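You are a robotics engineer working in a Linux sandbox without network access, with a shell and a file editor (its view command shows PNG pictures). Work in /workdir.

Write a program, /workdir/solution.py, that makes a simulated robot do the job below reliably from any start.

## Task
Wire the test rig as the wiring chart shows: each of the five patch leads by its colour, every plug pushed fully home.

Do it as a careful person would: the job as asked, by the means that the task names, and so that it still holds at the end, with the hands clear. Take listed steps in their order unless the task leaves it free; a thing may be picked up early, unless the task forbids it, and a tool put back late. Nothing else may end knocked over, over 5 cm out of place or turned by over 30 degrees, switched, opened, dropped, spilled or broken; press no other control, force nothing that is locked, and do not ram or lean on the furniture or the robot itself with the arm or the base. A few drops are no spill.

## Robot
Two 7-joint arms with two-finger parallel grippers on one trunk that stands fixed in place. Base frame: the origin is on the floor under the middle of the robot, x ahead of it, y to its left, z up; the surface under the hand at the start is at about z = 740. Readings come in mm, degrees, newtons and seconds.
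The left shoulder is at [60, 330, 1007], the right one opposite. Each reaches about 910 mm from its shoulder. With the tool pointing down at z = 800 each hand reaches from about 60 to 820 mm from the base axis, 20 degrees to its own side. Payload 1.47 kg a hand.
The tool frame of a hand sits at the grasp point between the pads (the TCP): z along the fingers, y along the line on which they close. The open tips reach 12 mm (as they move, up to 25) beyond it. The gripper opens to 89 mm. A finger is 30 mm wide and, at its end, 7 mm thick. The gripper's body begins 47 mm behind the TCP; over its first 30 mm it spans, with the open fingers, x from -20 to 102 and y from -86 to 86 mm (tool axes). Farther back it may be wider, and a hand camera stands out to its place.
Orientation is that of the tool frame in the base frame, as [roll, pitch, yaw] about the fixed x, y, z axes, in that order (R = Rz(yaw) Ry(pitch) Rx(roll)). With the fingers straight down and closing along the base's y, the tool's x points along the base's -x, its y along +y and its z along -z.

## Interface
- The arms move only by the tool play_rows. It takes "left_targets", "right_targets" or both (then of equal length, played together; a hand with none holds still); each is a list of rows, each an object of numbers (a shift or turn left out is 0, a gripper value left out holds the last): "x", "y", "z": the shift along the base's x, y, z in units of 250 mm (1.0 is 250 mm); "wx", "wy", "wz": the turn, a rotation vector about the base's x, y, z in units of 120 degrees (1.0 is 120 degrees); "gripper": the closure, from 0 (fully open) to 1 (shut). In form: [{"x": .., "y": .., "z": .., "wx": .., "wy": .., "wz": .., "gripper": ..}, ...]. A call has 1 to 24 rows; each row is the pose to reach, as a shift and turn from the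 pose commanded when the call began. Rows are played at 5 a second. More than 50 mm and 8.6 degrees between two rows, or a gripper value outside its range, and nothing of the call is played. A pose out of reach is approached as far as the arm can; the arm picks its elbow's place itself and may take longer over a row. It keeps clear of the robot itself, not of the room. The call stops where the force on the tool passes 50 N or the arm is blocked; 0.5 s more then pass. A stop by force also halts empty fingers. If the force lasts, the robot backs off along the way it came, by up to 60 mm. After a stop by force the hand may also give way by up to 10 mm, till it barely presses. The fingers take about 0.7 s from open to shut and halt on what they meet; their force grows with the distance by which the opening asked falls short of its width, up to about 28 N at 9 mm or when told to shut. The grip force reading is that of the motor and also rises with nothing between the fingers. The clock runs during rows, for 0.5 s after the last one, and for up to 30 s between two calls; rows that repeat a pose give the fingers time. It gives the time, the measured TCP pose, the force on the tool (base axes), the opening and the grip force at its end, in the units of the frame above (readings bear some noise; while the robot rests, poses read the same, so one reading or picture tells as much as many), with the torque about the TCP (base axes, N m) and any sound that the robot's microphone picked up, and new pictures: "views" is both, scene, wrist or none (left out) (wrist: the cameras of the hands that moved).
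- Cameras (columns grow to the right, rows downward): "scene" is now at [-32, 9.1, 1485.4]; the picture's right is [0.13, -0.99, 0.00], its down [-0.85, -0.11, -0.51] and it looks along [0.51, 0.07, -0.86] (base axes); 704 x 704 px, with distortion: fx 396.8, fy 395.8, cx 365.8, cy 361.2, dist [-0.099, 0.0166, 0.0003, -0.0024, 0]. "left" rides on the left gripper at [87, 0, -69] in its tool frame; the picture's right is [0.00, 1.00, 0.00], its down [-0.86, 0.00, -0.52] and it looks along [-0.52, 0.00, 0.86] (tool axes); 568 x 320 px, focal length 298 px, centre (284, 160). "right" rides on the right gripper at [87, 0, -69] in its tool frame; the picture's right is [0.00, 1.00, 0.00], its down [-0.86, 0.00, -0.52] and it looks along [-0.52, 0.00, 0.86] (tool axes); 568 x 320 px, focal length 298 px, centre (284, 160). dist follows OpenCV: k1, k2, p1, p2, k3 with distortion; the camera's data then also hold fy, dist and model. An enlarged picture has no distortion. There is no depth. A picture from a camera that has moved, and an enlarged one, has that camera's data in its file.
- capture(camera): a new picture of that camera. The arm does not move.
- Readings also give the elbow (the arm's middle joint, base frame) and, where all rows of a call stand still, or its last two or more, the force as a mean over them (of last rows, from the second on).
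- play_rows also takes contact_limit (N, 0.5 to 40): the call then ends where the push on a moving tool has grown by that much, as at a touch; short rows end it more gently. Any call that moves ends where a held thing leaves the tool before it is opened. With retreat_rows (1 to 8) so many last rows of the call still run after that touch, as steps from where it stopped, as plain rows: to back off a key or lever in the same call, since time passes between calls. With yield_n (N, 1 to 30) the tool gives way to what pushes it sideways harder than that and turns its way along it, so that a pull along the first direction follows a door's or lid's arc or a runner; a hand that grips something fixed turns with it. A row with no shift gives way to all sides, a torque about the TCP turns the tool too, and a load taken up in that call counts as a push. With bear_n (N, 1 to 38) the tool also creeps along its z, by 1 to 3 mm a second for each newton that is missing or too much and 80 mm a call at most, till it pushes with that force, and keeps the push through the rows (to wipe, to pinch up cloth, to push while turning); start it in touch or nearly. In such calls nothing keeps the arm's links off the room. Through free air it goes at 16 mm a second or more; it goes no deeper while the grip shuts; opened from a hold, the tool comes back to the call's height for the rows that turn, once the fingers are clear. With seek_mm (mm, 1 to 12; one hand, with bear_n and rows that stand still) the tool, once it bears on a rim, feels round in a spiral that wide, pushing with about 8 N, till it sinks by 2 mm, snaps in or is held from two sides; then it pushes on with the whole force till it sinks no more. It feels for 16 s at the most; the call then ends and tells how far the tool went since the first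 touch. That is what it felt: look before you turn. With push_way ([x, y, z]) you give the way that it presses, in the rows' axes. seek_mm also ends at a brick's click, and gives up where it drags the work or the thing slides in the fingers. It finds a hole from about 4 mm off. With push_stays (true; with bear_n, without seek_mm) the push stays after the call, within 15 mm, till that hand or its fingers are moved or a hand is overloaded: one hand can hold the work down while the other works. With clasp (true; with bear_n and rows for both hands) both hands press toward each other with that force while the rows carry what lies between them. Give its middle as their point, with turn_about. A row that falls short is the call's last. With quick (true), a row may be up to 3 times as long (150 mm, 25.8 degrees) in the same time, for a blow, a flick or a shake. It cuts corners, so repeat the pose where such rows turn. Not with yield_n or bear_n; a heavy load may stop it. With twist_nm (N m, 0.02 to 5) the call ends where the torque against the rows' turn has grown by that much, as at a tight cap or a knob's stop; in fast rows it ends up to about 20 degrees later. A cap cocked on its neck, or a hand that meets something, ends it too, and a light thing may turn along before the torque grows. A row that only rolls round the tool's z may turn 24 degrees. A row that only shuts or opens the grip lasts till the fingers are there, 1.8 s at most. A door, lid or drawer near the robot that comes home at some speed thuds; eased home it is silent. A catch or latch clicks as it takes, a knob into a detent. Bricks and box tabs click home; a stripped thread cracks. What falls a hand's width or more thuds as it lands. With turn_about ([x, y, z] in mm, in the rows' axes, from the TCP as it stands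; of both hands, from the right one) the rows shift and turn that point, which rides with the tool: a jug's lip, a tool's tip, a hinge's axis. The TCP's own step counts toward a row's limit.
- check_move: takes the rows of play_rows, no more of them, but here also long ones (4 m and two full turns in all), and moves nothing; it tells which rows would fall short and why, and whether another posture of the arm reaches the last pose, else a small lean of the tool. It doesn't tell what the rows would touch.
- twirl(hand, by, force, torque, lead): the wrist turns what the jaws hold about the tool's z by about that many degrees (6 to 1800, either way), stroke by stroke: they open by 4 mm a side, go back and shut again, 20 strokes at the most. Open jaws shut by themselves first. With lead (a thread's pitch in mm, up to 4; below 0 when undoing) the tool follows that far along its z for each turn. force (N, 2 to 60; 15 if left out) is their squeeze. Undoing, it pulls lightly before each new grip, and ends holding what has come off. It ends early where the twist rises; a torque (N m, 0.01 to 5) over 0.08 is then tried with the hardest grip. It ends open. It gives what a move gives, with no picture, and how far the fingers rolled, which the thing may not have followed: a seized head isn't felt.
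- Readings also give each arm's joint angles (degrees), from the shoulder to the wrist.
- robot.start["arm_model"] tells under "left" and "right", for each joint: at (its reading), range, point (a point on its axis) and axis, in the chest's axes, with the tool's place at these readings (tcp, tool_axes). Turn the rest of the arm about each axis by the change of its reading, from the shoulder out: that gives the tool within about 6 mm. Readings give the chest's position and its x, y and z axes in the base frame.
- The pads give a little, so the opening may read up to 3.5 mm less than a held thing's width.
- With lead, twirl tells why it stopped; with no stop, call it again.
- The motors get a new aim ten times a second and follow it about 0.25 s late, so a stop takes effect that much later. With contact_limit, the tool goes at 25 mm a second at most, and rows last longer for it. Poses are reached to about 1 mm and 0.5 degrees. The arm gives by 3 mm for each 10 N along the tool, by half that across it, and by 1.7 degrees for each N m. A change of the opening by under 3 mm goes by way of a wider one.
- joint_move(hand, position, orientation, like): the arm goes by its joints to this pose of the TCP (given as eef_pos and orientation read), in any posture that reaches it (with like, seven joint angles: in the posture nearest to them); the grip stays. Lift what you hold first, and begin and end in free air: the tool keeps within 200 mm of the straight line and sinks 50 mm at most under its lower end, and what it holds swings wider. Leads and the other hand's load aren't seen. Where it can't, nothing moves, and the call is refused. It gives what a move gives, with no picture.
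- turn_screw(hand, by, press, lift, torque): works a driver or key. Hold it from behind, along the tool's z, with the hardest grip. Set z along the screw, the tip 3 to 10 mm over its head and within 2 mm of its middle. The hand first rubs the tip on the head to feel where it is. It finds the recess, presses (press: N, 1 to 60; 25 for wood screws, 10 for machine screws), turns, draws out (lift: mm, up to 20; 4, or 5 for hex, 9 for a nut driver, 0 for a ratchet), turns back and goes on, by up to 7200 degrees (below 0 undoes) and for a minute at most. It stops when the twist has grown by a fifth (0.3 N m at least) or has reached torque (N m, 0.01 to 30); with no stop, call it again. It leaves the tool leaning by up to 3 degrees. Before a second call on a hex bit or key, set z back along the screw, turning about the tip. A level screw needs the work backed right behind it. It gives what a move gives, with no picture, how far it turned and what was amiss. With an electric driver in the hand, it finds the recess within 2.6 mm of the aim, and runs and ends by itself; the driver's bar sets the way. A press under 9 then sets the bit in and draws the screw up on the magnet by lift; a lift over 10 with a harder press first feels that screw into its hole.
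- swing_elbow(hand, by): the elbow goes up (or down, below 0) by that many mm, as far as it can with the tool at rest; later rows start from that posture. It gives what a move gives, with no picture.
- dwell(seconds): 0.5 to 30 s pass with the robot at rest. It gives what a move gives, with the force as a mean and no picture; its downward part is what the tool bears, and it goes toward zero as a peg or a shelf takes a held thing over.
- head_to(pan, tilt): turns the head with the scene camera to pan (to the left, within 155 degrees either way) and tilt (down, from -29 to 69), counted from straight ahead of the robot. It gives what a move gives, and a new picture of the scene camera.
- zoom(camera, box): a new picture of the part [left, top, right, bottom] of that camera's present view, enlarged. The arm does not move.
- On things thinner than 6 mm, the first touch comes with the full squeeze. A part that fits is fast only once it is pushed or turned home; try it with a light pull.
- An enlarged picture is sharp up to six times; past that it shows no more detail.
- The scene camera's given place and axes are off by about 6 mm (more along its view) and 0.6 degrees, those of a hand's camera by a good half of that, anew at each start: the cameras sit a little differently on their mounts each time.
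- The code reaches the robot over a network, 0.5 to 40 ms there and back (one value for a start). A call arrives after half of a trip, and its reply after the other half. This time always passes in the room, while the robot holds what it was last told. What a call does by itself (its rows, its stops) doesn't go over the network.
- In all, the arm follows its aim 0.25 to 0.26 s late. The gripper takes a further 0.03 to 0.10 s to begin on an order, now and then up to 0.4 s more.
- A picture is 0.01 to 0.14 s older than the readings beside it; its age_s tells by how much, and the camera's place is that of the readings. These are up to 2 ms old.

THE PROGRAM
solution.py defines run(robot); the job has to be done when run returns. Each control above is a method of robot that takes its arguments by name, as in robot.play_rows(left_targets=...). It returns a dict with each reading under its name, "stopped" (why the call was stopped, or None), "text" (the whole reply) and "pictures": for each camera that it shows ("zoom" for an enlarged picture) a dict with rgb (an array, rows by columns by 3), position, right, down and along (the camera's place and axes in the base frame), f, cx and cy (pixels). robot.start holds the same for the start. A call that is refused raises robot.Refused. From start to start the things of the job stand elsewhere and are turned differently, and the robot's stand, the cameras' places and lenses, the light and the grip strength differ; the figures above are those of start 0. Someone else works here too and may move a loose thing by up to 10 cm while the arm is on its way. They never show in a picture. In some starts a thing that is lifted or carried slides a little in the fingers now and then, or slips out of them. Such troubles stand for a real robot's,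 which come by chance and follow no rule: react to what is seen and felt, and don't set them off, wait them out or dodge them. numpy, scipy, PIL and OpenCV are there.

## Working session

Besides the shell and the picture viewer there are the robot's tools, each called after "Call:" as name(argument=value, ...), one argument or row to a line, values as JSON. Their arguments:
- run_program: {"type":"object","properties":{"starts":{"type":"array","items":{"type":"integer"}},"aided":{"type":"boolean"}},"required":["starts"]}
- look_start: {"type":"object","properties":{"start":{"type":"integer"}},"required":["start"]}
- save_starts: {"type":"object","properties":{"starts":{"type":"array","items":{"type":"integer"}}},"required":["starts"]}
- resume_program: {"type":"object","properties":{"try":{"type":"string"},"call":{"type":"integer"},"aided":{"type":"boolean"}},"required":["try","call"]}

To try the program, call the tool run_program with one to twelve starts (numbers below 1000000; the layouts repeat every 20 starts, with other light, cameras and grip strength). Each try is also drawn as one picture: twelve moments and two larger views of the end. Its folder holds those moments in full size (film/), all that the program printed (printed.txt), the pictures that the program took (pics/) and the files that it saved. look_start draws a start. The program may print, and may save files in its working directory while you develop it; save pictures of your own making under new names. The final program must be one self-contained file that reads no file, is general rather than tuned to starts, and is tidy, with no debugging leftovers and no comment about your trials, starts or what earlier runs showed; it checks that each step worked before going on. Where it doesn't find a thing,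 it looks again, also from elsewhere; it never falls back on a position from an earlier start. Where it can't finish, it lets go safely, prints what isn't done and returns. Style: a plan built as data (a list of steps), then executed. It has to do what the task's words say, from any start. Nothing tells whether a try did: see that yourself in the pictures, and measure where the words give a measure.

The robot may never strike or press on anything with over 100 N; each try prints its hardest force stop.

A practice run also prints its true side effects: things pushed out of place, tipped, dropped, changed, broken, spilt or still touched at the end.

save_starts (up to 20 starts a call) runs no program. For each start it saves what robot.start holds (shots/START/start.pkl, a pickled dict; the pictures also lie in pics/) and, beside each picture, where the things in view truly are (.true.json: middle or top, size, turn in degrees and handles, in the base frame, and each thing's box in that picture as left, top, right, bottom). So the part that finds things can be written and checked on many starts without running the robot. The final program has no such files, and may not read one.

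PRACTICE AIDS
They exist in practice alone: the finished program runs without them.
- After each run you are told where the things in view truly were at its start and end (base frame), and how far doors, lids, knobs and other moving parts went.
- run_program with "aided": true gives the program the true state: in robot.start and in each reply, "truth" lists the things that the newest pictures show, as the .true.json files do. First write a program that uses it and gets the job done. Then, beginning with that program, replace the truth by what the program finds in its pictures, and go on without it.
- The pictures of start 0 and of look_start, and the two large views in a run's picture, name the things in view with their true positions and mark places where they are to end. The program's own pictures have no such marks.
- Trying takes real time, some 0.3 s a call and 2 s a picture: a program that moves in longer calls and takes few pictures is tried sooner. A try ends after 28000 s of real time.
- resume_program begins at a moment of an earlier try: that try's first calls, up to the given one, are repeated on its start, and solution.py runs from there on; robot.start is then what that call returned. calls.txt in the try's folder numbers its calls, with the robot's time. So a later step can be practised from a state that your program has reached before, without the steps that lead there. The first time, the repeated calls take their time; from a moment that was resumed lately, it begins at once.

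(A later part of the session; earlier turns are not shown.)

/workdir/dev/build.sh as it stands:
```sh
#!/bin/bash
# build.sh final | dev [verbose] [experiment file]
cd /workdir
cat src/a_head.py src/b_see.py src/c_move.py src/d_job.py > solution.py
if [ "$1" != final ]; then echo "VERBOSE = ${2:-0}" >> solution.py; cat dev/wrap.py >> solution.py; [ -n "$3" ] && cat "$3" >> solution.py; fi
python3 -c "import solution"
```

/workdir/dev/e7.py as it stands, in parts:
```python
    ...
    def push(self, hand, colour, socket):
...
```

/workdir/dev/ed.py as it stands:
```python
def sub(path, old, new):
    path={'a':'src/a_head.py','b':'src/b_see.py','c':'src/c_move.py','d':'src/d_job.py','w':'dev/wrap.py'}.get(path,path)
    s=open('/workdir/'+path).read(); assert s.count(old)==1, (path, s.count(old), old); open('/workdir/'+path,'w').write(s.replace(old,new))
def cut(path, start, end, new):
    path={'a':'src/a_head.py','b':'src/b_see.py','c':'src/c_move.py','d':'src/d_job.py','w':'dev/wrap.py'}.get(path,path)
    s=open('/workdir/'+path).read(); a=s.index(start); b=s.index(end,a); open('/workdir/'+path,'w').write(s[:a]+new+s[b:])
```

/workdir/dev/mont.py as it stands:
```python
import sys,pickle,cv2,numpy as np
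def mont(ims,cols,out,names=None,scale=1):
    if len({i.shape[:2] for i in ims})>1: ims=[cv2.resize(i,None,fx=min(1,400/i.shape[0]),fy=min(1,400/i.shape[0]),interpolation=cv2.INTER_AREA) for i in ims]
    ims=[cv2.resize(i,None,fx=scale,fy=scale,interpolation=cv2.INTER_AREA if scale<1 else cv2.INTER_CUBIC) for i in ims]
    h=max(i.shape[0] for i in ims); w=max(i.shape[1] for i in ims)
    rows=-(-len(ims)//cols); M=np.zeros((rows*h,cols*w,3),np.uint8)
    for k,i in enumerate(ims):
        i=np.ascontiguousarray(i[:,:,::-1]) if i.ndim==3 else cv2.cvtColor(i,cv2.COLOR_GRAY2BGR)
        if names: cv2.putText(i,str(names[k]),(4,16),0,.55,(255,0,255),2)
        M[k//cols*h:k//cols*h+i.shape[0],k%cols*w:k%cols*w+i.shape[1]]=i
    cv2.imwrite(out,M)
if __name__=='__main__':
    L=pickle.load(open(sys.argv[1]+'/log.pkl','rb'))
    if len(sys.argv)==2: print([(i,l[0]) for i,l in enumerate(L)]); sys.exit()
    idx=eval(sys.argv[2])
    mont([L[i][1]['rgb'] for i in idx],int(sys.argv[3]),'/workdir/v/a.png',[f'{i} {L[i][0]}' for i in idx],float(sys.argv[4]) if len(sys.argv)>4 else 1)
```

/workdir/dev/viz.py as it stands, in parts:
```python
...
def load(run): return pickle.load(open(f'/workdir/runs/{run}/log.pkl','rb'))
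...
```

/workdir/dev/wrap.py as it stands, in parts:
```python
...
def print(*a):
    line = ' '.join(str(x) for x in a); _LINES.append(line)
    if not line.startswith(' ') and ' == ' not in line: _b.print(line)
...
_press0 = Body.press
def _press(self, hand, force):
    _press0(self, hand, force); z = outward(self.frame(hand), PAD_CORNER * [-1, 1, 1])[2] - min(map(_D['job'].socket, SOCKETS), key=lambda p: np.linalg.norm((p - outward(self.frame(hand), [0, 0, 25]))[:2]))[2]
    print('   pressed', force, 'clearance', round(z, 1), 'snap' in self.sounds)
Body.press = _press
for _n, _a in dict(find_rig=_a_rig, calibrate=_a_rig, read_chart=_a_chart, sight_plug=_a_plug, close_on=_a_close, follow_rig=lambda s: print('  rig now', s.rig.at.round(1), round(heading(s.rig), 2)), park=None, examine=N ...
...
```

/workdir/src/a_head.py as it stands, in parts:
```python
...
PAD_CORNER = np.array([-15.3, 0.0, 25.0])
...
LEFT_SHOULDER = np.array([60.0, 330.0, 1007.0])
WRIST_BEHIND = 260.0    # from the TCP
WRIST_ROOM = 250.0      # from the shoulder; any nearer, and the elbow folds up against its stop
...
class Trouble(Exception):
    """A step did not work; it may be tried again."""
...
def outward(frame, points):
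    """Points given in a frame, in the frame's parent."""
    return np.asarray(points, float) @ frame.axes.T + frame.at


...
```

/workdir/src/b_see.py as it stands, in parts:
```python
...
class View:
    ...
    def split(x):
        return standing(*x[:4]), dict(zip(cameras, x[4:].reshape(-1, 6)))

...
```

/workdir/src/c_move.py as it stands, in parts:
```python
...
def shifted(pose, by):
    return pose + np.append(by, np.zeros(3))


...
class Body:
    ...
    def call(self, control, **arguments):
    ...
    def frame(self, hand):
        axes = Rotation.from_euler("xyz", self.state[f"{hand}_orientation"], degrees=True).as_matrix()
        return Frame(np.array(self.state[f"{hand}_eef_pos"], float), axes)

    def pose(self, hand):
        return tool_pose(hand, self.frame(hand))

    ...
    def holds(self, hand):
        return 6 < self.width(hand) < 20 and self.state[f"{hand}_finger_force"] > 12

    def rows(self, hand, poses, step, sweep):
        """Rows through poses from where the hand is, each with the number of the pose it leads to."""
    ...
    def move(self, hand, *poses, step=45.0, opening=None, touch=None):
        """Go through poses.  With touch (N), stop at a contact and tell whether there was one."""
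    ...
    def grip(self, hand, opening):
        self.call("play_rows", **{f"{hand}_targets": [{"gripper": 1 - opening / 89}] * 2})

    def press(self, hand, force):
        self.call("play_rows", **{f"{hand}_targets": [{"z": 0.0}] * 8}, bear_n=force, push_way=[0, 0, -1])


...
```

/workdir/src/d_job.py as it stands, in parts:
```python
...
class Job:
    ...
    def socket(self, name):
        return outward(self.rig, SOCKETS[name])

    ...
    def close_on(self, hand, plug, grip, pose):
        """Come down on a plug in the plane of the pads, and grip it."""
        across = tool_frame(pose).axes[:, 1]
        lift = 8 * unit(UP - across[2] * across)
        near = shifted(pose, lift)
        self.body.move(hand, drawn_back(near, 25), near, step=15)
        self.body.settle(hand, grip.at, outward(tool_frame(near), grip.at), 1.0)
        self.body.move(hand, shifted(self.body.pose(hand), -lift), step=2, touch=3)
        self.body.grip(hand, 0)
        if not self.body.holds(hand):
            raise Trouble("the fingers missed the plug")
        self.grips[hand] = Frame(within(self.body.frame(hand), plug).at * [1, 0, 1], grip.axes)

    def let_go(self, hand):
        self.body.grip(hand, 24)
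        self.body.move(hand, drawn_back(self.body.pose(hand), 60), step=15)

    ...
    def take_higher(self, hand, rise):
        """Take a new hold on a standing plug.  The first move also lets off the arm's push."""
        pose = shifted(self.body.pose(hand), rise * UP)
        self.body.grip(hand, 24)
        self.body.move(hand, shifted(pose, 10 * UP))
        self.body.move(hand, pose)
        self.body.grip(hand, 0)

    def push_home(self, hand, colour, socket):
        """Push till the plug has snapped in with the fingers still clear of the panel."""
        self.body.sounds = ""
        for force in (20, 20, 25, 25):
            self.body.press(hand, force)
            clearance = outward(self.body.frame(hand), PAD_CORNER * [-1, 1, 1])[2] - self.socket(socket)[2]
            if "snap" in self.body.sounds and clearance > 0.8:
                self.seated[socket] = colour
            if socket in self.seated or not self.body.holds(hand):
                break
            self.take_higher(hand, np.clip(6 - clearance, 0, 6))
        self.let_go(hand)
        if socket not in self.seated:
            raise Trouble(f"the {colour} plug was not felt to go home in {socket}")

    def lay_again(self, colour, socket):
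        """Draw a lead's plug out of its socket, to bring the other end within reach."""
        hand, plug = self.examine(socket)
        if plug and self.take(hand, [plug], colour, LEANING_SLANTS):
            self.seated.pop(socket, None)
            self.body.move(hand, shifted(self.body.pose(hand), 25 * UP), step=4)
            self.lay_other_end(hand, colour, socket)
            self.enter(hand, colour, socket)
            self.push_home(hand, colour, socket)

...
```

```bash
cd /workdir; sed -n "/== connect ('red', 'SUPPLY +')/,/== connect ('blue'/p" runs/024_start156/dev.txt | cut -c1-240 | head -50; python3 - <<'EOF'
import pickle,numpy as np
L=pickle.load(open('runs/024_start156/log.pkl','rb'))
for i,l in enumerate(L):
    print(i,l[0],l[3]['step'],[t['centre'] for t in l[3]['truth'] if t['name']=='red banana plug'])
EOF
```

```text
146.9 call 107 == connect ('red', 'SUPPLY +') cpu 19
  stereo #27 red [321.0, 393.0, 752.0] true [([318.0, 432.0, 751.0], -86.0, 90), ([320.0, 393.0, 751.0], -87.0, 90)]
     found c[317.4, 432.6, 751.6] psi 4 tilt 90.7 roll 1 [0.89, 0.9] clutter 0.116
     found c[319.9, 392.7, 751.6] psi 4 tilt 89.7 roll -3 [0.88, 0.87] clutter 0.013
  refit #29 c[319.8, 392.8, 751.6] psi 3 tilt 89.8 roll -5 [0.98] true [([320.0, 393.0, 751.0], -87.0, 90)]
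  closed left pose [341.0, 394.0, 771.0, 3.0, -0.0, 60.0] nominal [-8.2  0.  25.3] held [-8.4 -0.  25.5] w 13.1 true [([320.0, 394.0, 752.0], -87.0, 90)]
  way in left yaw 15 gate rise 10 cramp 0
  grip #30 c[405.9, 164.2, 861.0] psi 9 tilt 4.5 roll -4 [0.88 0.97] true [([406.0, 164.0, 861.0], -77.0, 5)] held [-8.3 -0.3 25. ] slant 55.8 anchors [[0.3, -0.3, 0.0], [0.0, 0.0, 0.0]]
   settled 0 [ 0.2 -0.5  0.3]
    192.1 l n9 [387.0, 159.9, 855.7, 12.8, -0.1, -34.0] F [-2.2, -1.2, -2.7] w 12.8 21.7 q [19, -18, 14, 162, -62, 22, -78] el 1302 stopped in row 9 (left hand): touch
   probe True [ 0.1 -0.2 -6.6]
    194.2 l n8 [387.5, 159.3, 846.7, 13.1, -0.2, -34.6] F [-8.77, 3.81, 14.7] w 13.4 21.9 q [18, -15, 15, 161, -68, 22, -72] el 1303 heard: snap
   pressed 20 clearance 2.2 True
  after SUPPLY + [407.1 164.4 815.2] [([280.0, 112.0, 758.0], 144.0, 51), ([408.0, 164.0, 828.0], -77.0, 1)]
197.1 call 134 == connect ('red', 'BRIDGE DC +') cpu 26
  stereo #32 red [256.0, 59.0, 760.0] true [([280.0, 112.0, 758.0], 144.0, 51), ([408.0, 164.0, 828.0], -77.0, 1)]
     found c[279.8, 112.0, 758.4] psi 27 tilt 49.8 roll 43 [0.94, 0.94] clutter 0.018
  refit #34 c[279.5, 111.8, 758.7] psi 27 tilt 50.7 roll -39 [0.98] true [([280.0, 112.0, 758.0], 144.0, 51)]
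  closed left pose [281.0, 128.0, 781.0, -10.0, -36.0, 8.0] nominal [-6.5  0.  24.3] held [-7.6  0.  25.6] w 13.2 true [([280.0, 111.0, 759.0], 144.0, 51)]
  way in left yaw 0 gate rise 10 cramp 0
  grip #35 c[437.9, 40.9, 839.6] psi -14 tilt 0.8 roll -11 [0.9  0.97] true [([438.0, 41.0, 839.0], 178.0, 1)] held [-7.7 -0.  25.6] slant 59.3 anchors [[0.2, 0.2, 0.0], [-0.1, 0.4, 0.0]]
   settled 2 [-0.1 -0.1  0.4]
   probe False [ 0.2 -0.1 -8.7]
    228.2 l n8 [417.4, 39.7, 828.0, -1.5, -0.1, -31.3] F [-6.51, 5.41, 14.99] w 13.2 21.7 q [72, 5, -32, 143, -67, 18, -78] el 1293 heard: snap
   pressed 20 clearance 3.4 True
  after BRIDGE DC + [437.   39.4 795.2] [([437.0, 39.0, 807.0], 178.0, 1), ([408.0, 164.0, 828.0], -77.0, 1)]
231.7 call 158 == connect ('black', 'SUPPLY -') cpu 30
  stereo #37 black [324.0, 316.0, 752.0] true [([322.0, 357.0, 751.0], -86.0, 90), ([325.0, 317.0, 751.0], -87.0, 90)]
     found c[322.0, 356.7, 751.9] psi 4 tilt 89.9 roll 1 [0.82, 0.86] clutter 0.02
     found c[324.3, 317.1, 752.6] psi 3 tilt 91.3 roll -2 [0.84, 0.81] clutter 0.015
  refit #39 c[324.8, 317.0, 752.3] psi 3 tilt 91.1 roll -3 [0.88] true [([325.0, 317.0, 751.0], -87.0, 90)]
  closed left pose [346.0, 318.0, 772.0, 3.0, -0.0, 61.0] nominal [-8.2  0.  25.3] held [-7.5  0.  24. ] w 13.2 true [([325.0, 317.0, 752.0], -87.0, 90)]
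  way in left yaw 0 gate rise 10 cramp 0
  grip #40 c[405.0, 115.7, 860.2] psi 7 tilt 1.9 roll 9 [0.97 0.93] true [([405.0, 116.0, 860.0], -92.0, 2)] held [-7.6 -0.  24.2] slant 58.1 anchors [[0.1, 0.4, 0.0], [0.1, 1.0, 0.0]]
   settled 0 [0.6 0.2 0.4]
    275.2 l n9 [386.2, 117.0, 855.9, -2.2, 0.3, -31.6] F [-1.7, -1.4, -3.1] w 12.8 22.7 q [38, -14, -4, 158, -67, 18, -87] el 1304 stopped in row 9 (left hand): touch
   probe True [-0.3 -0.  -7. ]
    277.3 l n8 [386.8, 116.6, 846.3, -1.8, 0.3, -32.7] F [-8.54, 4.01, 14.19] w 13.1 21.9 q [36, -11, -3, 158, -75, 18, -79] el 1304 heard: snap
   pressed 20 clearance 1.7 True
  after SUPPLY - [405.5 116.4 815.2] [([295.0, 54.0, 758.0], 148.0, 52), ([406.0, 116.0, 827.0], -92.0, 1)]
280.4 call 183 == connect ('black', 'BRIDGE DC -') cpu 39
  stereo #42 black [254.0, 11.0, 760.0] true [([295.0, 54.0, 758.0], 148.0, 52), ([406.0, 116.0, 827.0], -92.0, 1)]
     found c[295.1, 54.0, 758.3] psi 12 tilt 51.6 roll 30 [0.92, 0.94] clutter 0.015
  refit #44 c[294.8, 54.3, 758.1] psi 11 tilt 51.2 roll 22 [0.93] true [([295.0, 54.0, 758.0], 148.0, 52)]
  closed left pose [299.0, 61.0, 784.0, -2.0, -15.0, 19.0] nominal [-6.5  0.  24.3] held [-6.9  0.  25.9] w 13.3 true [([295.0, 53.0, 758.0], 160.0, 52)]
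  way in left yaw 0 gate rise 10 cramp 0
  grip #45 c[401.1, 40.7, 840.7] psi 4 tilt 2.5 roll 6 [0.95 0.93] true [([401.0, 41.0, 841.0], 178.0, 3)] held [-6.8 -0.  25.9] slant 57.4 anchors [[-0.1, 0.1, 0.0], [0.0, 0.7, 0.0]]
   settled 0 [-0.3  0.   0.5]
   probe False [ 0.2  0.  -8.5]
    313.9 l n8 [382.6, 40.7, 828.1, -2.0, 0.4, -33.5] F [-5.75, 4.13, 15.49] w 13.2 22.2 q [-15, 2, 61, 147, -76, 25, -68] el 1301 heard: snap
0 scene None [[318.0, 432.0, 751.0], [320.0, 393.0, 751.0]]
1 scene None [[318.0, 432.0, 751.0], [320.0, 393.0, 751.0]]
2 scene None [[318.0, 432.0, 751.0], [320.0, 393.0, 751.0]]
3 scene None [[318.0, 432.0, 751.0], [320.0, 393.0, 751.0]]
4 left ('calibrate', 'left') [[318.0, 432.0, 751.0], [320.0, 393.0, 751.0]]
5 left ('calibrate', 'left') [[318.0, 432.0, 751.0], [320.0, 393.0, 751.0]]
6 left ('calibrate', 'left') [[318.0, 432.0, 751.0], [320.0, 393.0, 751.0]]
7 left ('calibrate', 'left') [[318.0, 432.0, 751.0], [320.0, 393.0, 751.0]]
8 right ('calibrate', 'right') [[318.0, 432.0, 751.0], [320.0, 393.0, 751.0]]
9 right ('calibrate', 'right') [[318.0, 432.0, 751.0], [320.0, 393.0, 751.0]]
10 right ('calibrate', 'right') [[318.0, 432.0, 751.0], [320.0, 393.0, 751.0]]
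11 right ('calibrate', 'right') [[318.0, 432.0, 751.0], [320.0, 393.0, 751.0]]
12 scene ('calibrate', 'right') [[318.0, 432.0, 751.0], [320.0, 393.0, 751.0]]
13 scene ('calibrate', 'right') [[318.0, 432.0, 751.0], [320.0, 393.0, 751.0]]
14 scene ('calibrate', 'right') [[318.0, 432.0, 751.0], [320.0, 393.0, 751.0]]
15 right ('connect', 'yellow', 'LOAD 10 OHM') [[318.0, 432.0, 751.0], [320.0, 393.0, 751.0]]
16 right ('connect', 'yellow', 'LOAD 10 OHM') [[318.0, 432.0, 751.0], [320.0, 393.0, 751.0]]
17 right ('connect', 'yellow', 'LOAD 10 OHM') [[318.0, 432.0, 751.0], [320.0, 393.0, 751.0]]
18 right ('connect', 'yellow', 'LOAD 10 OHM') [[318.0, 432.0, 751.0], [320.0, 393.0, 751.0]]
19 left ('connect', 'yellow', 'LOAD 10 OHM') [[318.0, 432.0, 751.0], [320.0, 393.0, 751.0]]
20 right ('connect', 'yellow', 'LOAD 10 OHM') [[318.0, 432.0, 751.0], [320.0, 393.0, 751.0]]
21 left ('connect', 'yellow', 'LOAD 10 OHM') [[318.0, 432.0, 751.0], [320.0, 393.0, 751.0]]
22 right ('connect', 'yellow', 'BRIDGE OUT A') [[318.0, 432.0, 751.0], [320.0, 393.0, 751.0]]
23 right ('connect', 'yellow', 'BRIDGE OUT A') [[318.0, 432.0, 751.0], [320.0, 393.0, 751.0]]
24 right ('connect', 'yellow', 'BRIDGE OUT A') [[318.0, 432.0, 751.0], [320.0, 393.0, 751.0]]
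25 right ('connect', 'yellow', 'BRIDGE OUT A') [[318.0, 432.0, 751.0], [320.0, 393.0, 751.0]]
26 left ('connect', 'yellow', 'BRIDGE OUT A') [[318.0, 432.0, 751.0], [320.0, 393.0, 751.0]]
27 left ('connect', 'red', 'SUPPLY +') [[318.0, 432.0, 751.0], [320.0, 393.0, 751.0]]
28 left ('connect', 'red', 'SUPPLY +') [[318.0, 432.0, 751.0], [320.0, 393.0, 751.0]]
29 left ('connect', 'red', 'SUPPLY +') [[318.0, 432.0, 751.0], [320.0, 393.0, 751.0]]
30 left ('connect', 'red', 'SUPPLY +') [[289.0, 110.0, 760.0], [406.0, 164.0, 861.0]]
31 right ('connect', 'red', 'SUPPLY +') [[289.0, 110.0, 760.0], [406.0, 164.0, 861.0]]
32 left ('connect', 'red', 'BRIDGE DC +') [[280.0, 112.0, 758.0], [408.0, 164.0, 828.0]]
33 left ('connect', 'red', 'BRIDGE DC +') [[280.0, 112.0, 758.0], [408.0, 164.0, 828.0]]
34 left ('connect', 'red', 'BRIDGE DC +') [[280.0, 112.0, 758.0], [408.0, 164.0, 828.0]]
35 left ('connect', 'red', 'BRIDGE DC +') [[438.0, 41.0, 839.0], [408.0, 164.0, 828.0]]
36 right ('connect', 'red', 'BRIDGE DC +') [[438.0, 41.0, 839.0], [408.0, 164.0, 828.0]]
37 left ('connect', 'black', 'SUPPLY -') [[437.0, 39.0, 807.0], [408.0, 164.0, 828.0]]
38 left ('connect', 'black', 'SUPPLY -') [[437.0, 39.0, 807.0], [408.0, 164.0, 828.0]]
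39 left ('connect', 'black', 'SUPPLY -') [[437.0, 39.0, 807.0], [408.0, 164.0, 828.0]]
40 left ('connect', 'black', 'SUPPLY -') [[437.0, 39.0, 807.0], [408.0, 164.0, 828.0]]
41 right ('connect', 'black', 'SUPPLY -') [[437.0, 39.0, 807.0], [408.0, 164.0, 828.0]]
42 left ('connect', 'black', 'BRIDGE DC -') [[437.0, 39.0, 807.0], [408.0, 164.0, 828.0]]
43 left ('connect', 'black', 'BRIDGE DC -') [[437.0, 39.0, 807.0], [408.0, 164.0, 828.0]]
44 left ('connect', 'black', 'BRIDGE DC -') [[437.0, 39.0, 807.0], [408.0, 164.0, 828.0]]
45 left ('connect', 'black', 'BRIDGE DC -') [[437.0, 39.0, 807.0], [408.0, 164.0, 828.0]]
46 right ('connect', 'black', 'BRIDGE DC -') [[437.0, 39.0, 807.0], [408.0, 164.0, 828.0]]
47 right ('connect', 'blue', 'LOAD COM') [[437.0, 39.0, 807.0], [408.0, 164.0, 828.0]]
48 right ('connect', 'blue', 'LOAD COM') [[437.0, 39.0, 807.0], [408.0, 164.0, 828.0]]
49 right ('connect', 'blue', 'LOAD COM') [[437.0, 39.0, 807.0], [408.0, 164.0, 828.0]]
50 right ('connect', 'blue', 'LOAD COM') [[437.0, 39.0, 807.0], [408.0, 164.0, 828.0]]
51 left ('connect', 'blue', 'LOAD COM') [[437.0, 39.0, 807.0], [408.0, 164.0, 828.0]]
52 right ('connect', 'blue', 'BRIDGE OUT B') [[437.0, 39.0, 807.0], [408.0, 164.0, 828.0]]
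53 right ('connect', 'blue', 'BRIDGE OUT B') [[437.0, 39.0, 807.0], [408.0, 164.0, 828.0]]
54 right ('connect', 'blue', 'BRIDGE OUT B') [[437.0, 39.0, 807.0], [408.0, 164.0, 828.0]]
55 right ('connect', 'blue', 'BRIDGE OUT B') [[437.0, 39.0, 807.0], [408.0, 164.0, 828.0]]
56 left ('connect', 'blue', 'BRIDGE OUT B') [[437.0, 39.0, 807.0], [408.0, 164.0, 828.0]]
57 left ('connect', 'green', 'SUPPLY EARTH') [[437.0, 39.0, 807.0], [408.0, 164.0, 828.0]]
58 left ('connect', 'green', 'SUPPLY EARTH') [[437.0, 39.0, 807.0], [408.0, 164.0, 828.0]]
59 left ('connect', 'green', 'SUPPLY EARTH') [[437.0, 39.0, 807.0], [408.0, 164.0, 828.0]]
60 left ('connect', 'green', 'SUPPLY EARTH') [[437.0, 39.0, 807.0], [408.0, 164.0, 828.0]]
61 right ('connect', 'green', 'SUPPLY EARTH') [[437.0, 39.0, 807.0], [408.0, 164.0, 828.0]]
62 left ('connect', 'green', 'BRIDGE EARTH') [[437.0, 39.0, 807.0], [408.0, 164.0, 828.0]]
63 left ('connect', 'green', 'BRIDGE EARTH') [[437.0, 39.0, 807.0], [408.0, 164.0, 828.0]]
64 left ('connect', 'green', 'BRIDGE EARTH') [[437.0, 39.0, 807.0], [408.0, 164.0, 828.0]]
65 left ('connect', 'green', 'BRIDGE EARTH') [[437.0, 39.0, 807.0], [407.0, 164.0, 828.0]]
66 right ('connect', 'green', 'BRIDGE EARTH') [[437.0, 39.0, 807.0], [407.0, 164.0, 828.0]]
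67 scene ('inspect',) [[437.0, 39.0, 807.0], [407.0, 164.0, 828.0]]
68 scene ('inspect',) [[437.0, 39.0, 807.0], [407.0, 164.0, 828.0]]
69 left ('inspect',) [[437.0, 39.0, 807.0], [407.0, 164.0, 828.0]]
70 scene ('inspect',) [[437.0, 39.0, 807.0], [407.0, 164.0, 828.0]]
71 right ('inspect',) [[437.0, 39.0, 807.0], [407.0, 164.0, 828.0]]
72 left ('inspect',) [[437.0, 39.0, 807.0], [407.0, 164.0, 828.0]]
73 left ('inspect',) [[437.0, 39.0, 807.0], [407.0, 164.0, 828.0]]
74 left ('connect', 'red', 'SUPPLY +') [[437.0, 39.0, 807.0], [407.0, 164.0, 828.0]]
75 left ('connect', 'red', 'SUPPLY +') [[437.0, 39.0, 807.0], [407.0, 164.0, 828.0]]
76 left ('connect', 'red', 'SUPPLY +') [[437.0, 39.0, 807.0], [407.0, 164.0, 828.0]]
77 left ('connect', 'red', 'SUPPLY +') [[437.0, 39.0, 807.0], [407.0, 164.0, 827.0]]
78 left ('connect', 'red', 'SUPPLY +') [[437.0, 39.0, 807.0], [407.0, 164.0, 827.0]]
79 scene ('inspect',) [[437.0, 39.0, 807.0], [407.0, 164.0, 827.0]]
80 scene ('inspect',) [[437.0, 39.0, 807.0], [407.0, 164.0, 827.0]]
81 left ('inspect',) [[437.0, 39.0, 807.0], [407.0, 164.0, 827.0]]
82 scene ('inspect',) [[437.0, 39.0, 807.0], [407.0, 164.0, 827.0]]
83 right ('inspect',) [[437.0, 39.0, 807.0], [407.0, 164.0, 827.0]]
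```

```bash
cd /workdir; python3 - <<'EOF'
import re,glob,collections,numpy as np
C=collections.Counter(); F=[]
for p in sorted(glob.glob('runs/0*/dev.txt')):
    if p[5:8]<'016': continue
    last=None
    for l in open(p):
        m=re.search(r'n8 \[.*?\] F (\[.*?\]).*snap',l)
        if m: last=eval(m[1]); F.append(last)
        m=re.match(r'  after (.*?) \[\s*(\S+)\s+(\S+)\s+(\S+)\s*\] (.*)',l)
        if m:
            s=np.array([float(m[k]) for k in (2,3,4)])
            for c,_,t in eval(m[5]):
                if np.linalg.norm((c-s)[:2])<3 and c[2]>s[2]:
                    C[c[2]]+=1
                    if c[2] not in (807,827): print(p,l.strip()[:150],last)
print(C); F=np.array(F); print(F.mean(0),F.std(0),np.percentile(np.hypot(F[:,0],F[:,1]),[50,90,99,100]))
EOF
grep -h "standing #" runs/02[34]*/dev.txt | python3 -c "
import sys,re,collections,numpy as np
D=collections.defaultdict(list)
for l in sys.stdin:
    m=re.search(r'# ?\d+ (\w+) \((\[.*?\]), (\[.*?\])',l) or re.search(r'#\d+ (\w+) \((\[.*?\]), (\[.*?\])',l)
    if m: D[m[1],len(eval(m[3]))].append(eval(m[2])[2])
for k,v in D.items(): print(k,len(v),np.round(np.percentile(v,[0,10,50,90,100]),1))"
```

```text
runs/018_start104/dev.txt after LOAD 10 OHM [ 459.5 -124.7  795.2] [([332.0, -35.0, 753.0], -134.0, 65), ([460.0, -124.0, 809.0], -93.0, 1)] [-3.7, -4.16, 15.76]
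runs/018_start110/dev.txt after BRIDGE DC + [442.4 -11.8 795.2] [([442.0, -12.0, 808.0], -179.0, 1), ([408.0, 112.0, 827.0], -90.0, 0)] [-3.82, 4.56, 16.78]
runs/018_start110/dev.txt after BRIDGE DC - [407.4 -11.8 795.2] [([407.0, -12.0, 808.0], 87.0, 1), ([408.0, 64.0, 827.0], -90.0, 0)] [-3.52, 3.92, 15.51]
runs/018_start118/dev.txt after SUPPLY - [408.  111.9 815.8] [([310.0, -3.0, 757.0], 111.0, 54), ([408.0, 112.0, 828.0], -86.0, 1)] [-4.29, 6.47, 16.01]
runs/018_start119/dev.txt after BRIDGE EARTH [363.8  -2.  795.6] [([365.0, 133.0, 827.0], -75.0, 0), ([363.0, -3.0, 812.0], -3.0, 1)] [-4.06, 5.08, 15.73]
runs/023_start102/dev.txt after BRIDGE DC + [435.1 142.5 795. ] [([433.0, 141.0, 839.0], -149.0, 7), ([399.0, 266.0, 827.0], -59.0, 0)] [-7.75, 4.25, 14.5]
runs/024_start151/dev.txt after BRIDGE DC - [396.4  37.7 795.3] [([397.0, 37.0, 838.0], 180.0, 43), ([398.0, 113.0, 827.0], -90.0, 1)] [-6.86, 6.53, 14.09]
runs/024_start156/dev.txt after SUPPLY + [407.1 164.4 815.2] [([280.0, 112.0, 758.0], 144.0, 51), ([408.0, 164.0, 828.0], -77.0, 1)] [-8.77, 3.81, 14.7]
Counter({807.0: 299, 827.0: 130, 808.0: 2, 828.0: 2, 809.0: 1, 812.0: 1, 839.0: 1, 838.0: 1})
[-4.95011494  1.08075862 15.00018391] [1.45368837 4.36056741 0.65055553] [ 6.70904613  8.51196324  9.63155262 10.37331673]
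('red', 2) 5 [0.4 0.5 0.8 2.  2.1]
('yellow', 4) 50 [-0.3  0.   0.2  0.5  0.7]
('red', 4) 50 [-0.8 -0.2  0.4  1.   1.9]
('black', 4) 50 [-2.  -0.4 -0.1  0.1  0.5]
('blue', 4) 50 [-0.2 -0.1  0.2  0.5  1.2]
('green', 4) 50 [-0.2  0.3  0.8  1.1  1.3]
('black', 2) 3 [-0.2 -0.2 -0.2  0.   0.1]
```

```bash
cd /workdir; sed -n "/== connect ('red', 'BRIDGE DC +')/,/== connect ('black'/p" runs/024_start149/dev.txt | cut -c1-200 | head -32; python3 dev/mont.py runs/024_start149 "[30,31]" 2 1
```

```text
183.8 call 116 == connect ('red', 'BRIDGE DC +') cpu 26
  stereo #30 red [310.0, 52.0, 761.0] true [([377.0, -6.0, 749.0], -14.0, 77), ([458.0, 162.0, 827.0], -90.0, 1)]
     found c[376.9, -5.7, 750.9] psi 78 tilt 76.6 roll -2 [0.83, 0.9] clutter 0.052
189.5 call 122 == lay_again ('red', 'SUPPLY +') cpu 35
189.5 call 122 == examine ('SUPPLY +',) cpu 35
  standing #32 red ([0.4, 0.0, 0.8], [0.95, 0.78])
  refit #34 c[456.3, 161.7, 825.8] psi 10 tilt 1.7 roll 11 [0.8] true [([458.0, 162.0, 827.0], -90.0, 1)]
  closed left pose [439.0, 162.0, 847.0, -0.0, -0.0, -28.0] nominal [-6.5  0.  24.3] held [-6.5  0.  24.2] w 13.1 true [([458.0, 162.0, 827.0], -90.0, 1)]
    215.9 l n7 [438.3, 161.6, 872.0, -0.2, -0.2, -28.5] F [-0.6, -0.4, -0.4] w 12.6 21.8 q [46, -13, -24, 155, -57, 18, -107] el 1306 heard: pop
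  way in left yaw 0 gate rise 10 cramp 0
  grip #35 c[459.9, 162.0, 864.0] psi -43 tilt 0.9 roll -41 [0.91 0.74] true [([461.0, 162.0, 863.0], -90.0, 1)] held [-9.   0.3 23. ] slant 59.3 anchors [[0.7, 0.1, 0.0], [-0.1, 1.3, 0.0]]
   settled 0 [-0.  -0.1  0.4]
   probe False [-0.1  0.3 -7.4]
    240.2 l n8 [437.9, 161.7, 845.7, 0.1, -0.3, -31.3] F [-6.5, 3.57, 15.46] w 13.0 22.1 q [30, -7, -10, 154, -76, 11, -87] el 1304 heard: snap
   pressed 20 clearance 0.7 True
   pressed 20 clearance 4.8 True
  after BRIDGE DC + [491.9  37.8 795.7] [([314.0, 58.0, 747.0], 98.0, 87), ([458.0, 162.0, 827.0], -90.0, 1)]
connect red BRIDGE DC +: no loose red plug was within reach
250.5 call 153 == recover () cpu 38
253.0 call 155 == park ('left',) cpu 38
256.2 call 157 == connect ('red', 'BRIDGE DC +') cpu 38
  stereo #37 red [310.0, 52.0, 761.0] true [([314.0, 58.0, 747.0], 98.0, 87), ([458.0, 162.0, 827.0], -90.0, 1)]
     found c[314.3, 58.0, 748.2] psi 7 tilt 82.4 roll -3 [0.85, 0.82] clutter 0.022
  refit #39 c[314.2, 58.2, 748.2] psi 8 tilt 82.6 roll -2 [0.98] true [([314.0, 58.0, 747.0], 98.0, 87)]
    272.6 l n5 [330.3, 60.3, 780.3, 8.1, -0.1, 35.2] F [0.1, -0.2, 0.9] w 21.5 0.1 q [59, 25, -27, 122, 35, 70, -163] el 1252 stopped in row 2 (left hand): touch
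  closed left pose [331.0, 60.0, 771.0, 8.0, -0.0, 38.0] nominal [-2.5  0.  26.5] held [-7.8  0.  33.6] w 12.7 true [([314.0, 58.0, 747.0], 97.0, 87)]
  way in left yaw 0 gate rise 10 cramp 0
  grip #40 c[492.3, 37.0, 841.5] psi -1 tilt 8.3 roll -1 [0.85 0.93] true [([493.0, 37.0, 841.0], 90.0, 8)] held [-8.3  0.1 33.9] slant 36.8 anchors [[1.1, -0.1, -0.0], [0.3, 0.6, 0.0]]
   settled 0 [-0.3  0.6  0.2]
   probe False [-0.1  0.  -7.1]
    286.4 l n8 [460.8, 36.6, 821.9, 0.2, -0.3, -54.4] F [-3.27, 2.09, 13.18] w 13.3 22.0 q [54, 13, -7, 139, -110, 38, -32] el 1282 heard: snap
   pressed 20 clearance -0.7 True
```

View /workdir/v/a.png

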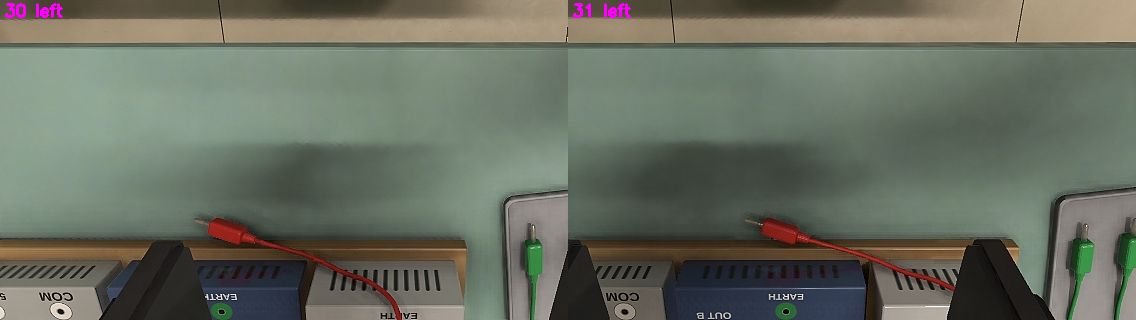

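```bash
cd /workdir; python3 - <<'EOF'
import re,glob,collections,numpy as np
n=0; rows=collections.Counter()
for p in sorted(glob.glob('runs/0*/dev.txt')):
    if p[5:8]<'016': continue
    L=open(p).read().split('\n')
    for i,l in enumerate(L):
        m=re.match(r'  closed (\w+) pose (\[.*?\]) nominal \[(.*?)\] held \[(.*?)\] w (\S+)',l)
        if not m: continue
        n+=1
        a,b=np.array(m[3].split(),float),np.array(m[4].split(),float)
        k=re.search(r'stopped in row (\d+).*touch',L[i-1]); rows[k and k[1]]+=1
        if np.linalg.norm(a-b)>3.5: print(p[5:17],m[2],(b-a).round(1),m[5],'|',re.sub(r'^.*?F','F',L[i-1])[:130] if k else '')
print(n,rows)
EOF
```

```text
017_start105 [314.0, -59.0, 784.0, -35.0, 8.0, 26.0] [-0.4 -0.   8.1] 13.1 | F [1.0, -2.1, 4.3] w 29.5 0.0 q [107, 12, -71, 146, 57, 46, -156] el 1291 stopped in row 3 (right hand): touch
018_start104 [302.0, 108.0, 772.0, 12.0, -0.0, 41.0] [-6.9 -0.   2.5] 13.2 | F [-0.5, -0.2, 0.3] w 29.9 0.0 q [78, 29, -52, 130, 44, 78, -174] el 1249 stopped in row 2 (left hand): touch
018_start108 [292.0, 114.0, 773.0, 13.0, -0.0, 41.0] [ 9.1 -0.  -3.9] 29.9 | 
018_start108 [292.0, 114.0, 772.0, 13.0, -0.0, 41.0] [ 9.1 -0.  -3.9] 30.2 | 
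018_start115 [299.0, 57.0, 774.0, 12.0, -0.0, 42.0] [-7.7 -0.   1.7] 12.9 | F [-1.0, 0.2, 0.2] w 29.6 0.0 q [84, 34, -54, 125, 51, 82, -172] el 1233 stopped in row 2 (left hand): touch
018_start116 [292.0, 13.0, 778.0, 29.0, -36.0, 28.0] [-3.6 -0.   6.9] 13.3 | F [-2.2, -1.2, 0.8] w 29.7 0.0 q [134, -44, -101, 160, 24, -1, -160] el 1210 stopped in row 2 (left hand): touch
018_start119 [274.0, 52.0, 774.0, 11.0, -0.0, 40.0] [-4.1  0.   7.3] 12.6 | F [-0.6, -0.4, 0.0] w 21.8 0.2 q [78, 22, -42, 131, 43, 69, -164] el 1263 stopped in row 3 (left hand): touch
021_start121 [319.0, 178.0, 775.0, 21.0, -10.0, 5.0] [ 0.6 -0.   3.5] 13.8 | F [-0.2, 0.4, 0.7] w 29.4 0.2 q [64, -12, -40, 167, 7, 19, -142] el 1300 stopped in row 5 (left hand): touch
023_start102 [269.0, 150.0, 770.0, 29.0, -0.0, 34.0] [-4.2  0.   6.7] 13.3 | F [-0.8, 0.1, 2.1] w 21.6 0.1 q [81, 6, -58, 151, 39, 55, -159] el 1295 stopped in row 2 (left hand): touch
023_start114 [240.0, 9.0, 773.0, 11.0, -0.0, 41.0] [-5.9  0.   6.1] 12.8 | F [-4.4, 0.9, 1.7] w 29.4 0.1 q [76, 22, -34, 130, 47, 69, -159] el 1263 stopped in row 2 (left hand): touch
023_start128 [290.0, 113.0, 773.0, 13.0, -0.0, 40.0] [ 8.  -0.  -4.2] 29.6 | 
024_start148 [292.0, 113.0, 774.0, 12.0, -0.0, 42.0] [ 9.5  0.  -2.2] 29.5 | 
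024_start149 [331.0, 60.0, 771.0, 8.0, -0.0, 38.0] [-5.3  0.   7.1] 12.7 | F [0.1, -0.2, 0.9] w 21.5 0.1 q [59, 25, -27, 122, 35, 70, -163] el 1252 stopped in row 2 (left hand): touch
024_start149 [301.0, 61.0, 773.0, 11.0, -0.0, 41.0] [ 7.6  0.  -1.8] 29.6 | 
024_start151 [244.0, 49.0, 775.0, 18.0, 9.0, 38.0] [-2.2  0.   3.5] 13.4 | F [0.2, 0.3, -0.5] w 29.6 0.0 q [78, 21, -38, 133, 42, 69, -149] el 1268 stopped in row 4 (left hand): touch
024_start153 [292.0, 112.0, 773.0, 11.0, -0.0, 40.0] [-5.4  0.   5.9] 13.1 | F [-1.5, 0.2, 1.0] w 29.6 0.1 q [80, 27, -54, 132, 44, 76, -174] el 1258 stopped in row 2 (left hand): touch
024_start161 [251.0, 61.0, 773.0, 11.0, -0.0, 40.0] [-4.8  0.   6.3] 13.3 | F [-0.7, -0.5, 1.2] w 29.7 0.1 q [77, 19, -40, 135, 43, 69, -164] el 1270 stopped in row 2 (left hand): touch
475 Counter({None: 443, '4': 12, '5': 10, '2': 8, '3': 2})
```

```bash
cd /workdir; ls dev; for f in dev/e6.py dev/e7.py; do echo "--- $f"; cat $f; done; cat runs/020_start108/dev.txt | cut -c1-200 | tail -40
```

```text
ba.py
base.py
brief.sh
build.sh
ch.py
col.py
e1.py
e2.py
e3.py
e4.py
e5.py
e6.py
e7.py
eR.py
ed.py
mont.py
o.py
odd.sh
resume.py
t1.py
t10.py
t11.py
t12.py
t13.py
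t14.py
t15.py
t16.py
t17.py
t18.py
t19.py
t2.py
t20.py
t21.py
t3.py
t30.py
t31.py
t32.py
t33.py
t34.py
t35.py
t4.py
t5.py
t6.py
t7.py
t8.py
t9.py
tri.py
viz.py
wrap.py
--- dev/e6.py
def experiment(robot):
    job = Job(robot)
    for step in PREPARATION: attempt(job, *step)
    plan = job.wiring_plan()
    attempt(job, *plan[0])
    attempt(job, 'lay_again', *plan[0][1:])
    attempt(job, *plan[1])
    attempt(job, *plan[2])
    attempt(job, 'lay_again', *plan[2][1:])
    attempt(job, *plan[3])
    attempt(job, *plan[4])
    attempt(job, 'lay_again', *plan[4][1:])
    attempt(job, *plan[5])
    attempt(job, 'inspect')
--- dev/e7.py
def experiment(robot):
    job = Job(robot)
    for step in PREPARATION: attempt(job, *step)
    b = job.body
    def show(label, hand, socket):
        r = b.state; z = b.call('zoom', camera=other_hand(hand), box=[0, 0, 568, 320])
        P = [(t['centre'], t.get('tilt')) for t in z['truth'] if 'banana' in t['name'] and np.linalg.norm(t['centre'] - job.socket(socket)) < 30]
        print('  >>', label, b.pose(hand).round(1).tolist(), 'clear', round(outward(b.frame(hand), PAD_CORNER * [-1, 1, 1])[2] - job.socket(socket)[2], 1), r[hand + '_contact_force'], r[hand + '_width'], P)
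    def push(self, hand, colour, socket):
        g = self.grips[hand]; print('  >> expected clearance', round(FRONT - inward(g, PAD_CORNER * [-1, 1, 1])[2], 1))
        show('entered', hand, socket)
        b.press(hand, 20); show('pressed', hand, socket)
        b.call('dwell', seconds=0.5); show('rest', hand, socket)
        for k in range(2):
            b.grip(hand, 24); show('opened', hand, socket)
            b.move(hand, shifted(b.pose(hand), 6 * UP)); show('raised', hand, socket)
            b.grip(hand, 0); show('shut', hand, socket)
            if k: b.move(hand, shifted(b.pose(hand), -9 * UP), step=1.5, touch=13)
            else: b.press(hand, 20)
            show('pressed', hand, socket)
        self.seated[socket] = colour; self.let_go(hand)
    Job.push_home = push
    attempt(job, 'connect', 'black', 'SUPPLY -')
0.0 call 0 == park ('left',) cpu 2
    2.3 l n5 [330.4, 449.5, 1060.4, 0.0, 0.0, 0.0] F [-0.3, 0.1, -0.4] w 89.0 0.1 q [46, -57, -41, 130, -34, 98, -165] el 1196 
    3.1 l n0 [330.4, 449.4, 1060.3, 0.0, 0.0, 0.0] F [0.6, -0.1, -0.1] w 89.0 0.1 q [46, -57, -41, 131, -34, 98, -165] el 1196 
3.1 call 2 == park ('right',) cpu 2
    6.3 r n10 [331.8, -451.6, 1060.8, -0.1, 0.0, -0.0] F [-1.0, 0.9, -0.1] w 88.8 0.1 q [35, -51, -38, 131, -28, 92, -172] el 1226 
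    7.9 r n0 [330.6, -449.6, 1059.8, -0.1, 0.0, -0.0] F [0.2, -1.2, -0.1] w 88.8 0.0 q [42, -55, -40, 131, -32, 95, -168] el 1208 
    11.0 l n9 [394.0, 414.8, 907.7, -0.9, -50.4, -0.6] F [-0.3, -0.5, -0.7] w 89.0 0.1 q [63, -91, -82, 130, -37, 85, -167] el 1006 
    13.5 l n10 [236.1, 191.6, 989.9, 0.3, 0.4, 9.9] F [0.3, 2.1, 0.4] w 89.0 0.1 q [76, -54, -31, 148, -17, 88, -121] el 1217 
    14.6 l n3 [237.0, 61.6, 990.9, -0.3, 0.1, 10.0] F [-0.4, -0.6, 0.3] w 89.0 0.2 q [88, -30, -31, 136, -6, 75, -117] el 1285 
every row is in reach
    17.3 l n10 [323.7, 119.7, 838.1, 13.5, -0.5, 40.9] F [-0.6, -0.5, -0.7] w 29.6 0.0 q [81, 25, -62, 126, 40, 86, -171] el 1263 
want [324.  121.4 837.7  13.    0.   41. ]
  dwell [ 3.237e+02  1.197e+02  8.384e+02  1.350e+01 -5.000e-01  4.080e+01] [81.2, 24.8, -61.9, 125.8, 39.4, 86.4, -171.1]
  dwell [ 3.238e+02  1.197e+02  8.384e+02  1.350e+01 -5.000e-01  4.080e+01] [81.2, 24.8, -61.9, 125.8, 39.4, 86.4, -171.1]
  dwell [ 3.238e+02  1.197e+02  8.384e+02  1.350e+01 -5.000e-01  4.080e+01] [81.2, 24.8, -61.9, 125.8, 39.4, 86.4, -171.1]
    21.8 l n4 [293.8, 116.5, 799.3, 12.9, 0.2, 41.3] F [-0.2, -0.1, 0.5] w 29.6 0.0 q [82, 27, -59, 131, 43, 81, -173] el 1256 
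  dwell [2.938e+02 1.164e+02 7.995e+02 1.290e+01 2.000e-01 4.130e+01] [82.5, 26.8, -58.8, 131.1, 43.2, 81.1, -173.4]
  dwell [2.935e+02 1.163e+02 7.995e+02 1.290e+01 2.000e-01 4.130e+01] [82.5, 26.8, -58.7, 131.2, 43.2, 81.2, -173.4]
  dwell [2.934e+02 1.164e+02 7.995e+02 1.290e+01 2.000e-01 4.130e+01] [82.5, 26.8, -58.7, 131.2, 43.2, 81.2, -173.4]
    25.6 l n1 [292.5, 113.4, 799.5, 12.9, 0.2, 41.3] F [0.3, 0.1, -0.7] w 29.6 0.0 q [83, 27, -58, 131, 43, 81, -173] el 1257 
  dwell [2.925e+02 1.136e+02 7.995e+02 1.290e+01 2.000e-01 4.130e+01] [82.7, 26.7, -58.5, 131.1, 43.4, 81.1, -173.1]
  dwell [2.925e+02 1.136e+02 7.995e+02 1.290e+01 2.000e-01 4.130e+01] [82.7, 26.7, -58.5, 131.1, 43.4, 81.1, -173.1]
  dwell [2.925e+02 1.136e+02 7.995e+02 1.290e+01 2.000e-01 4.130e+01] [82.7, 26.7, -58.5, 131.1, 43.4, 81.1, -173.1]
  swing 40 [2.924e+02 1.136e+02 7.996e+02 1.290e+01 2.000e-01 4.130e+01] [65.2, 18.5, -39.7, 132.2, 35.8, 74.7, -166.5] [145.6, 224.9, 1272.3]
    30.4 l n1 [292.3, 114.7, 799.7, 12.9, 0.1, 40.8] F [-0.8, 0.4, -0.3] w 29.6 0.1 q [66, 18, -40, 133, 36, 74, -166] el 1273 
    31.1 l n1 [292.3, 113.5, 799.4, 12.8, 0.1, 40.8] F [0.2, -0.8, 0.1] w 29.6 0.1 q [66, 18, -40, 133, 36, 74, -166] el 1273 
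  swing -80 [292.4 113.8 799.3  13.2   0.   40.9] [-43.6, 38.5, 70.4, 135.0, -8.9, 63.1, -128.0] [234.6, 430.1, 1225.9]
    34.2 l n1 [292.4, 113.3, 800.7, 13.2, 0.0, 41.0] F [-0.1, 0.1, 0.4] w 29.6 0.1 q [-44, 38, 70, 135, -9, 63, -128] el 1225 
    34.9 l n1 [292.1, 114.1, 800.6, 12.6, -0.0, 41.0] F [0.4, -0.4, -0.2] w 29.6 0.0 q [-44, 38, 70, 135, -9, 64, -128] el 1225 
calls 25 pictures 0 cpu 2
```

```bash
cd /workdir/dev; python3 - <<'EOF'
from ed import *
sub('c','''        self.call("play_rows", **{f"{hand}_targets": [{"z": 0.0}] * 8}, bear_n=force, push_way=[0, 0, -1])
''','''        """Push down, letting off the side load of the last push.  Gives the mm that the tool sank."""
        x, y, _ = np.multiply(self.state[f"{hand}_contact_force"], ARM_GIVE / 250).tolist()
        height = self.frame(hand).at[2]
        self.call("play_rows", **{f"{hand}_targets": [{"x": x, "y": y}] * 8}, bear_n=force, push_way=[0, 0, -1])
        return height - self.frame(hand).at[2]
''')
sub('a','''WRIST_BEHIND = 260.0''','''ARM_GIVE = 0.15         # mm for each newton across the tool
WRIST_BEHIND = 260.0''')
cut('d','    def push_home(','    def lay_again','''    def push_home(self, hand, colour, socket):
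        """Push till the plug has snapped in and sinks no more, with the fingers still clear of the panel."""
        self.body.sounds = ""
        for force in (20, 20, 22, 22, 25, 22):
            sunk = self.body.press(hand, force)
            clearance = outward(self.body.frame(hand), PAD_CORNER * [-1, 1, 1])[2] - self.socket(socket)[2]
            if not self.body.holds(hand):
                break
            if "snap" not in self.body.sounds or clearance < 0.8:
                self.take_higher(hand, np.clip(6 - clearance, 0, 6))
            elif sunk < 0.5:
                self.seated[socket] = colour
                break
        self.let_go(hand)
        if socket not in self.seated:
            raise Trouble(f"the {colour} plug was not felt to go home in {socket}")

''')
sub('d','''        self.body.move(hand, shifted(self.body.pose(hand), -lift), step=2, touch=3)
        self.body.grip(hand, 0)
''','''        goal = shifted(self.body.pose(hand), -lift)
        if self.body.move(hand, goal, step=2, touch=3) and self.body.pose(hand)[2] > goal[2] + 3:
            self.body.move(hand, goal, step=2, touch=5)
        self.body.grip(hand, 0)
''')
sub('w','''    _press0(self, hand, force); z =''','''    sunk = _press0(self, hand, force); z =''')
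sub('w','''    print('   pressed', force, 'clearance', round(z, 1), 'snap' in self.sounds)
''','''    print('   pressed', force, 'clearance', round(z, 1), 'snap' in self.sounds, 'sunk', round(sunk, 2), 'F', self.state[hand + '_contact_force'], 'T', self.state[hand + '_torque'])
    return sunk
''')
EOF
cd ..; dev/build.sh dev 0
```

```text
(no output)
```

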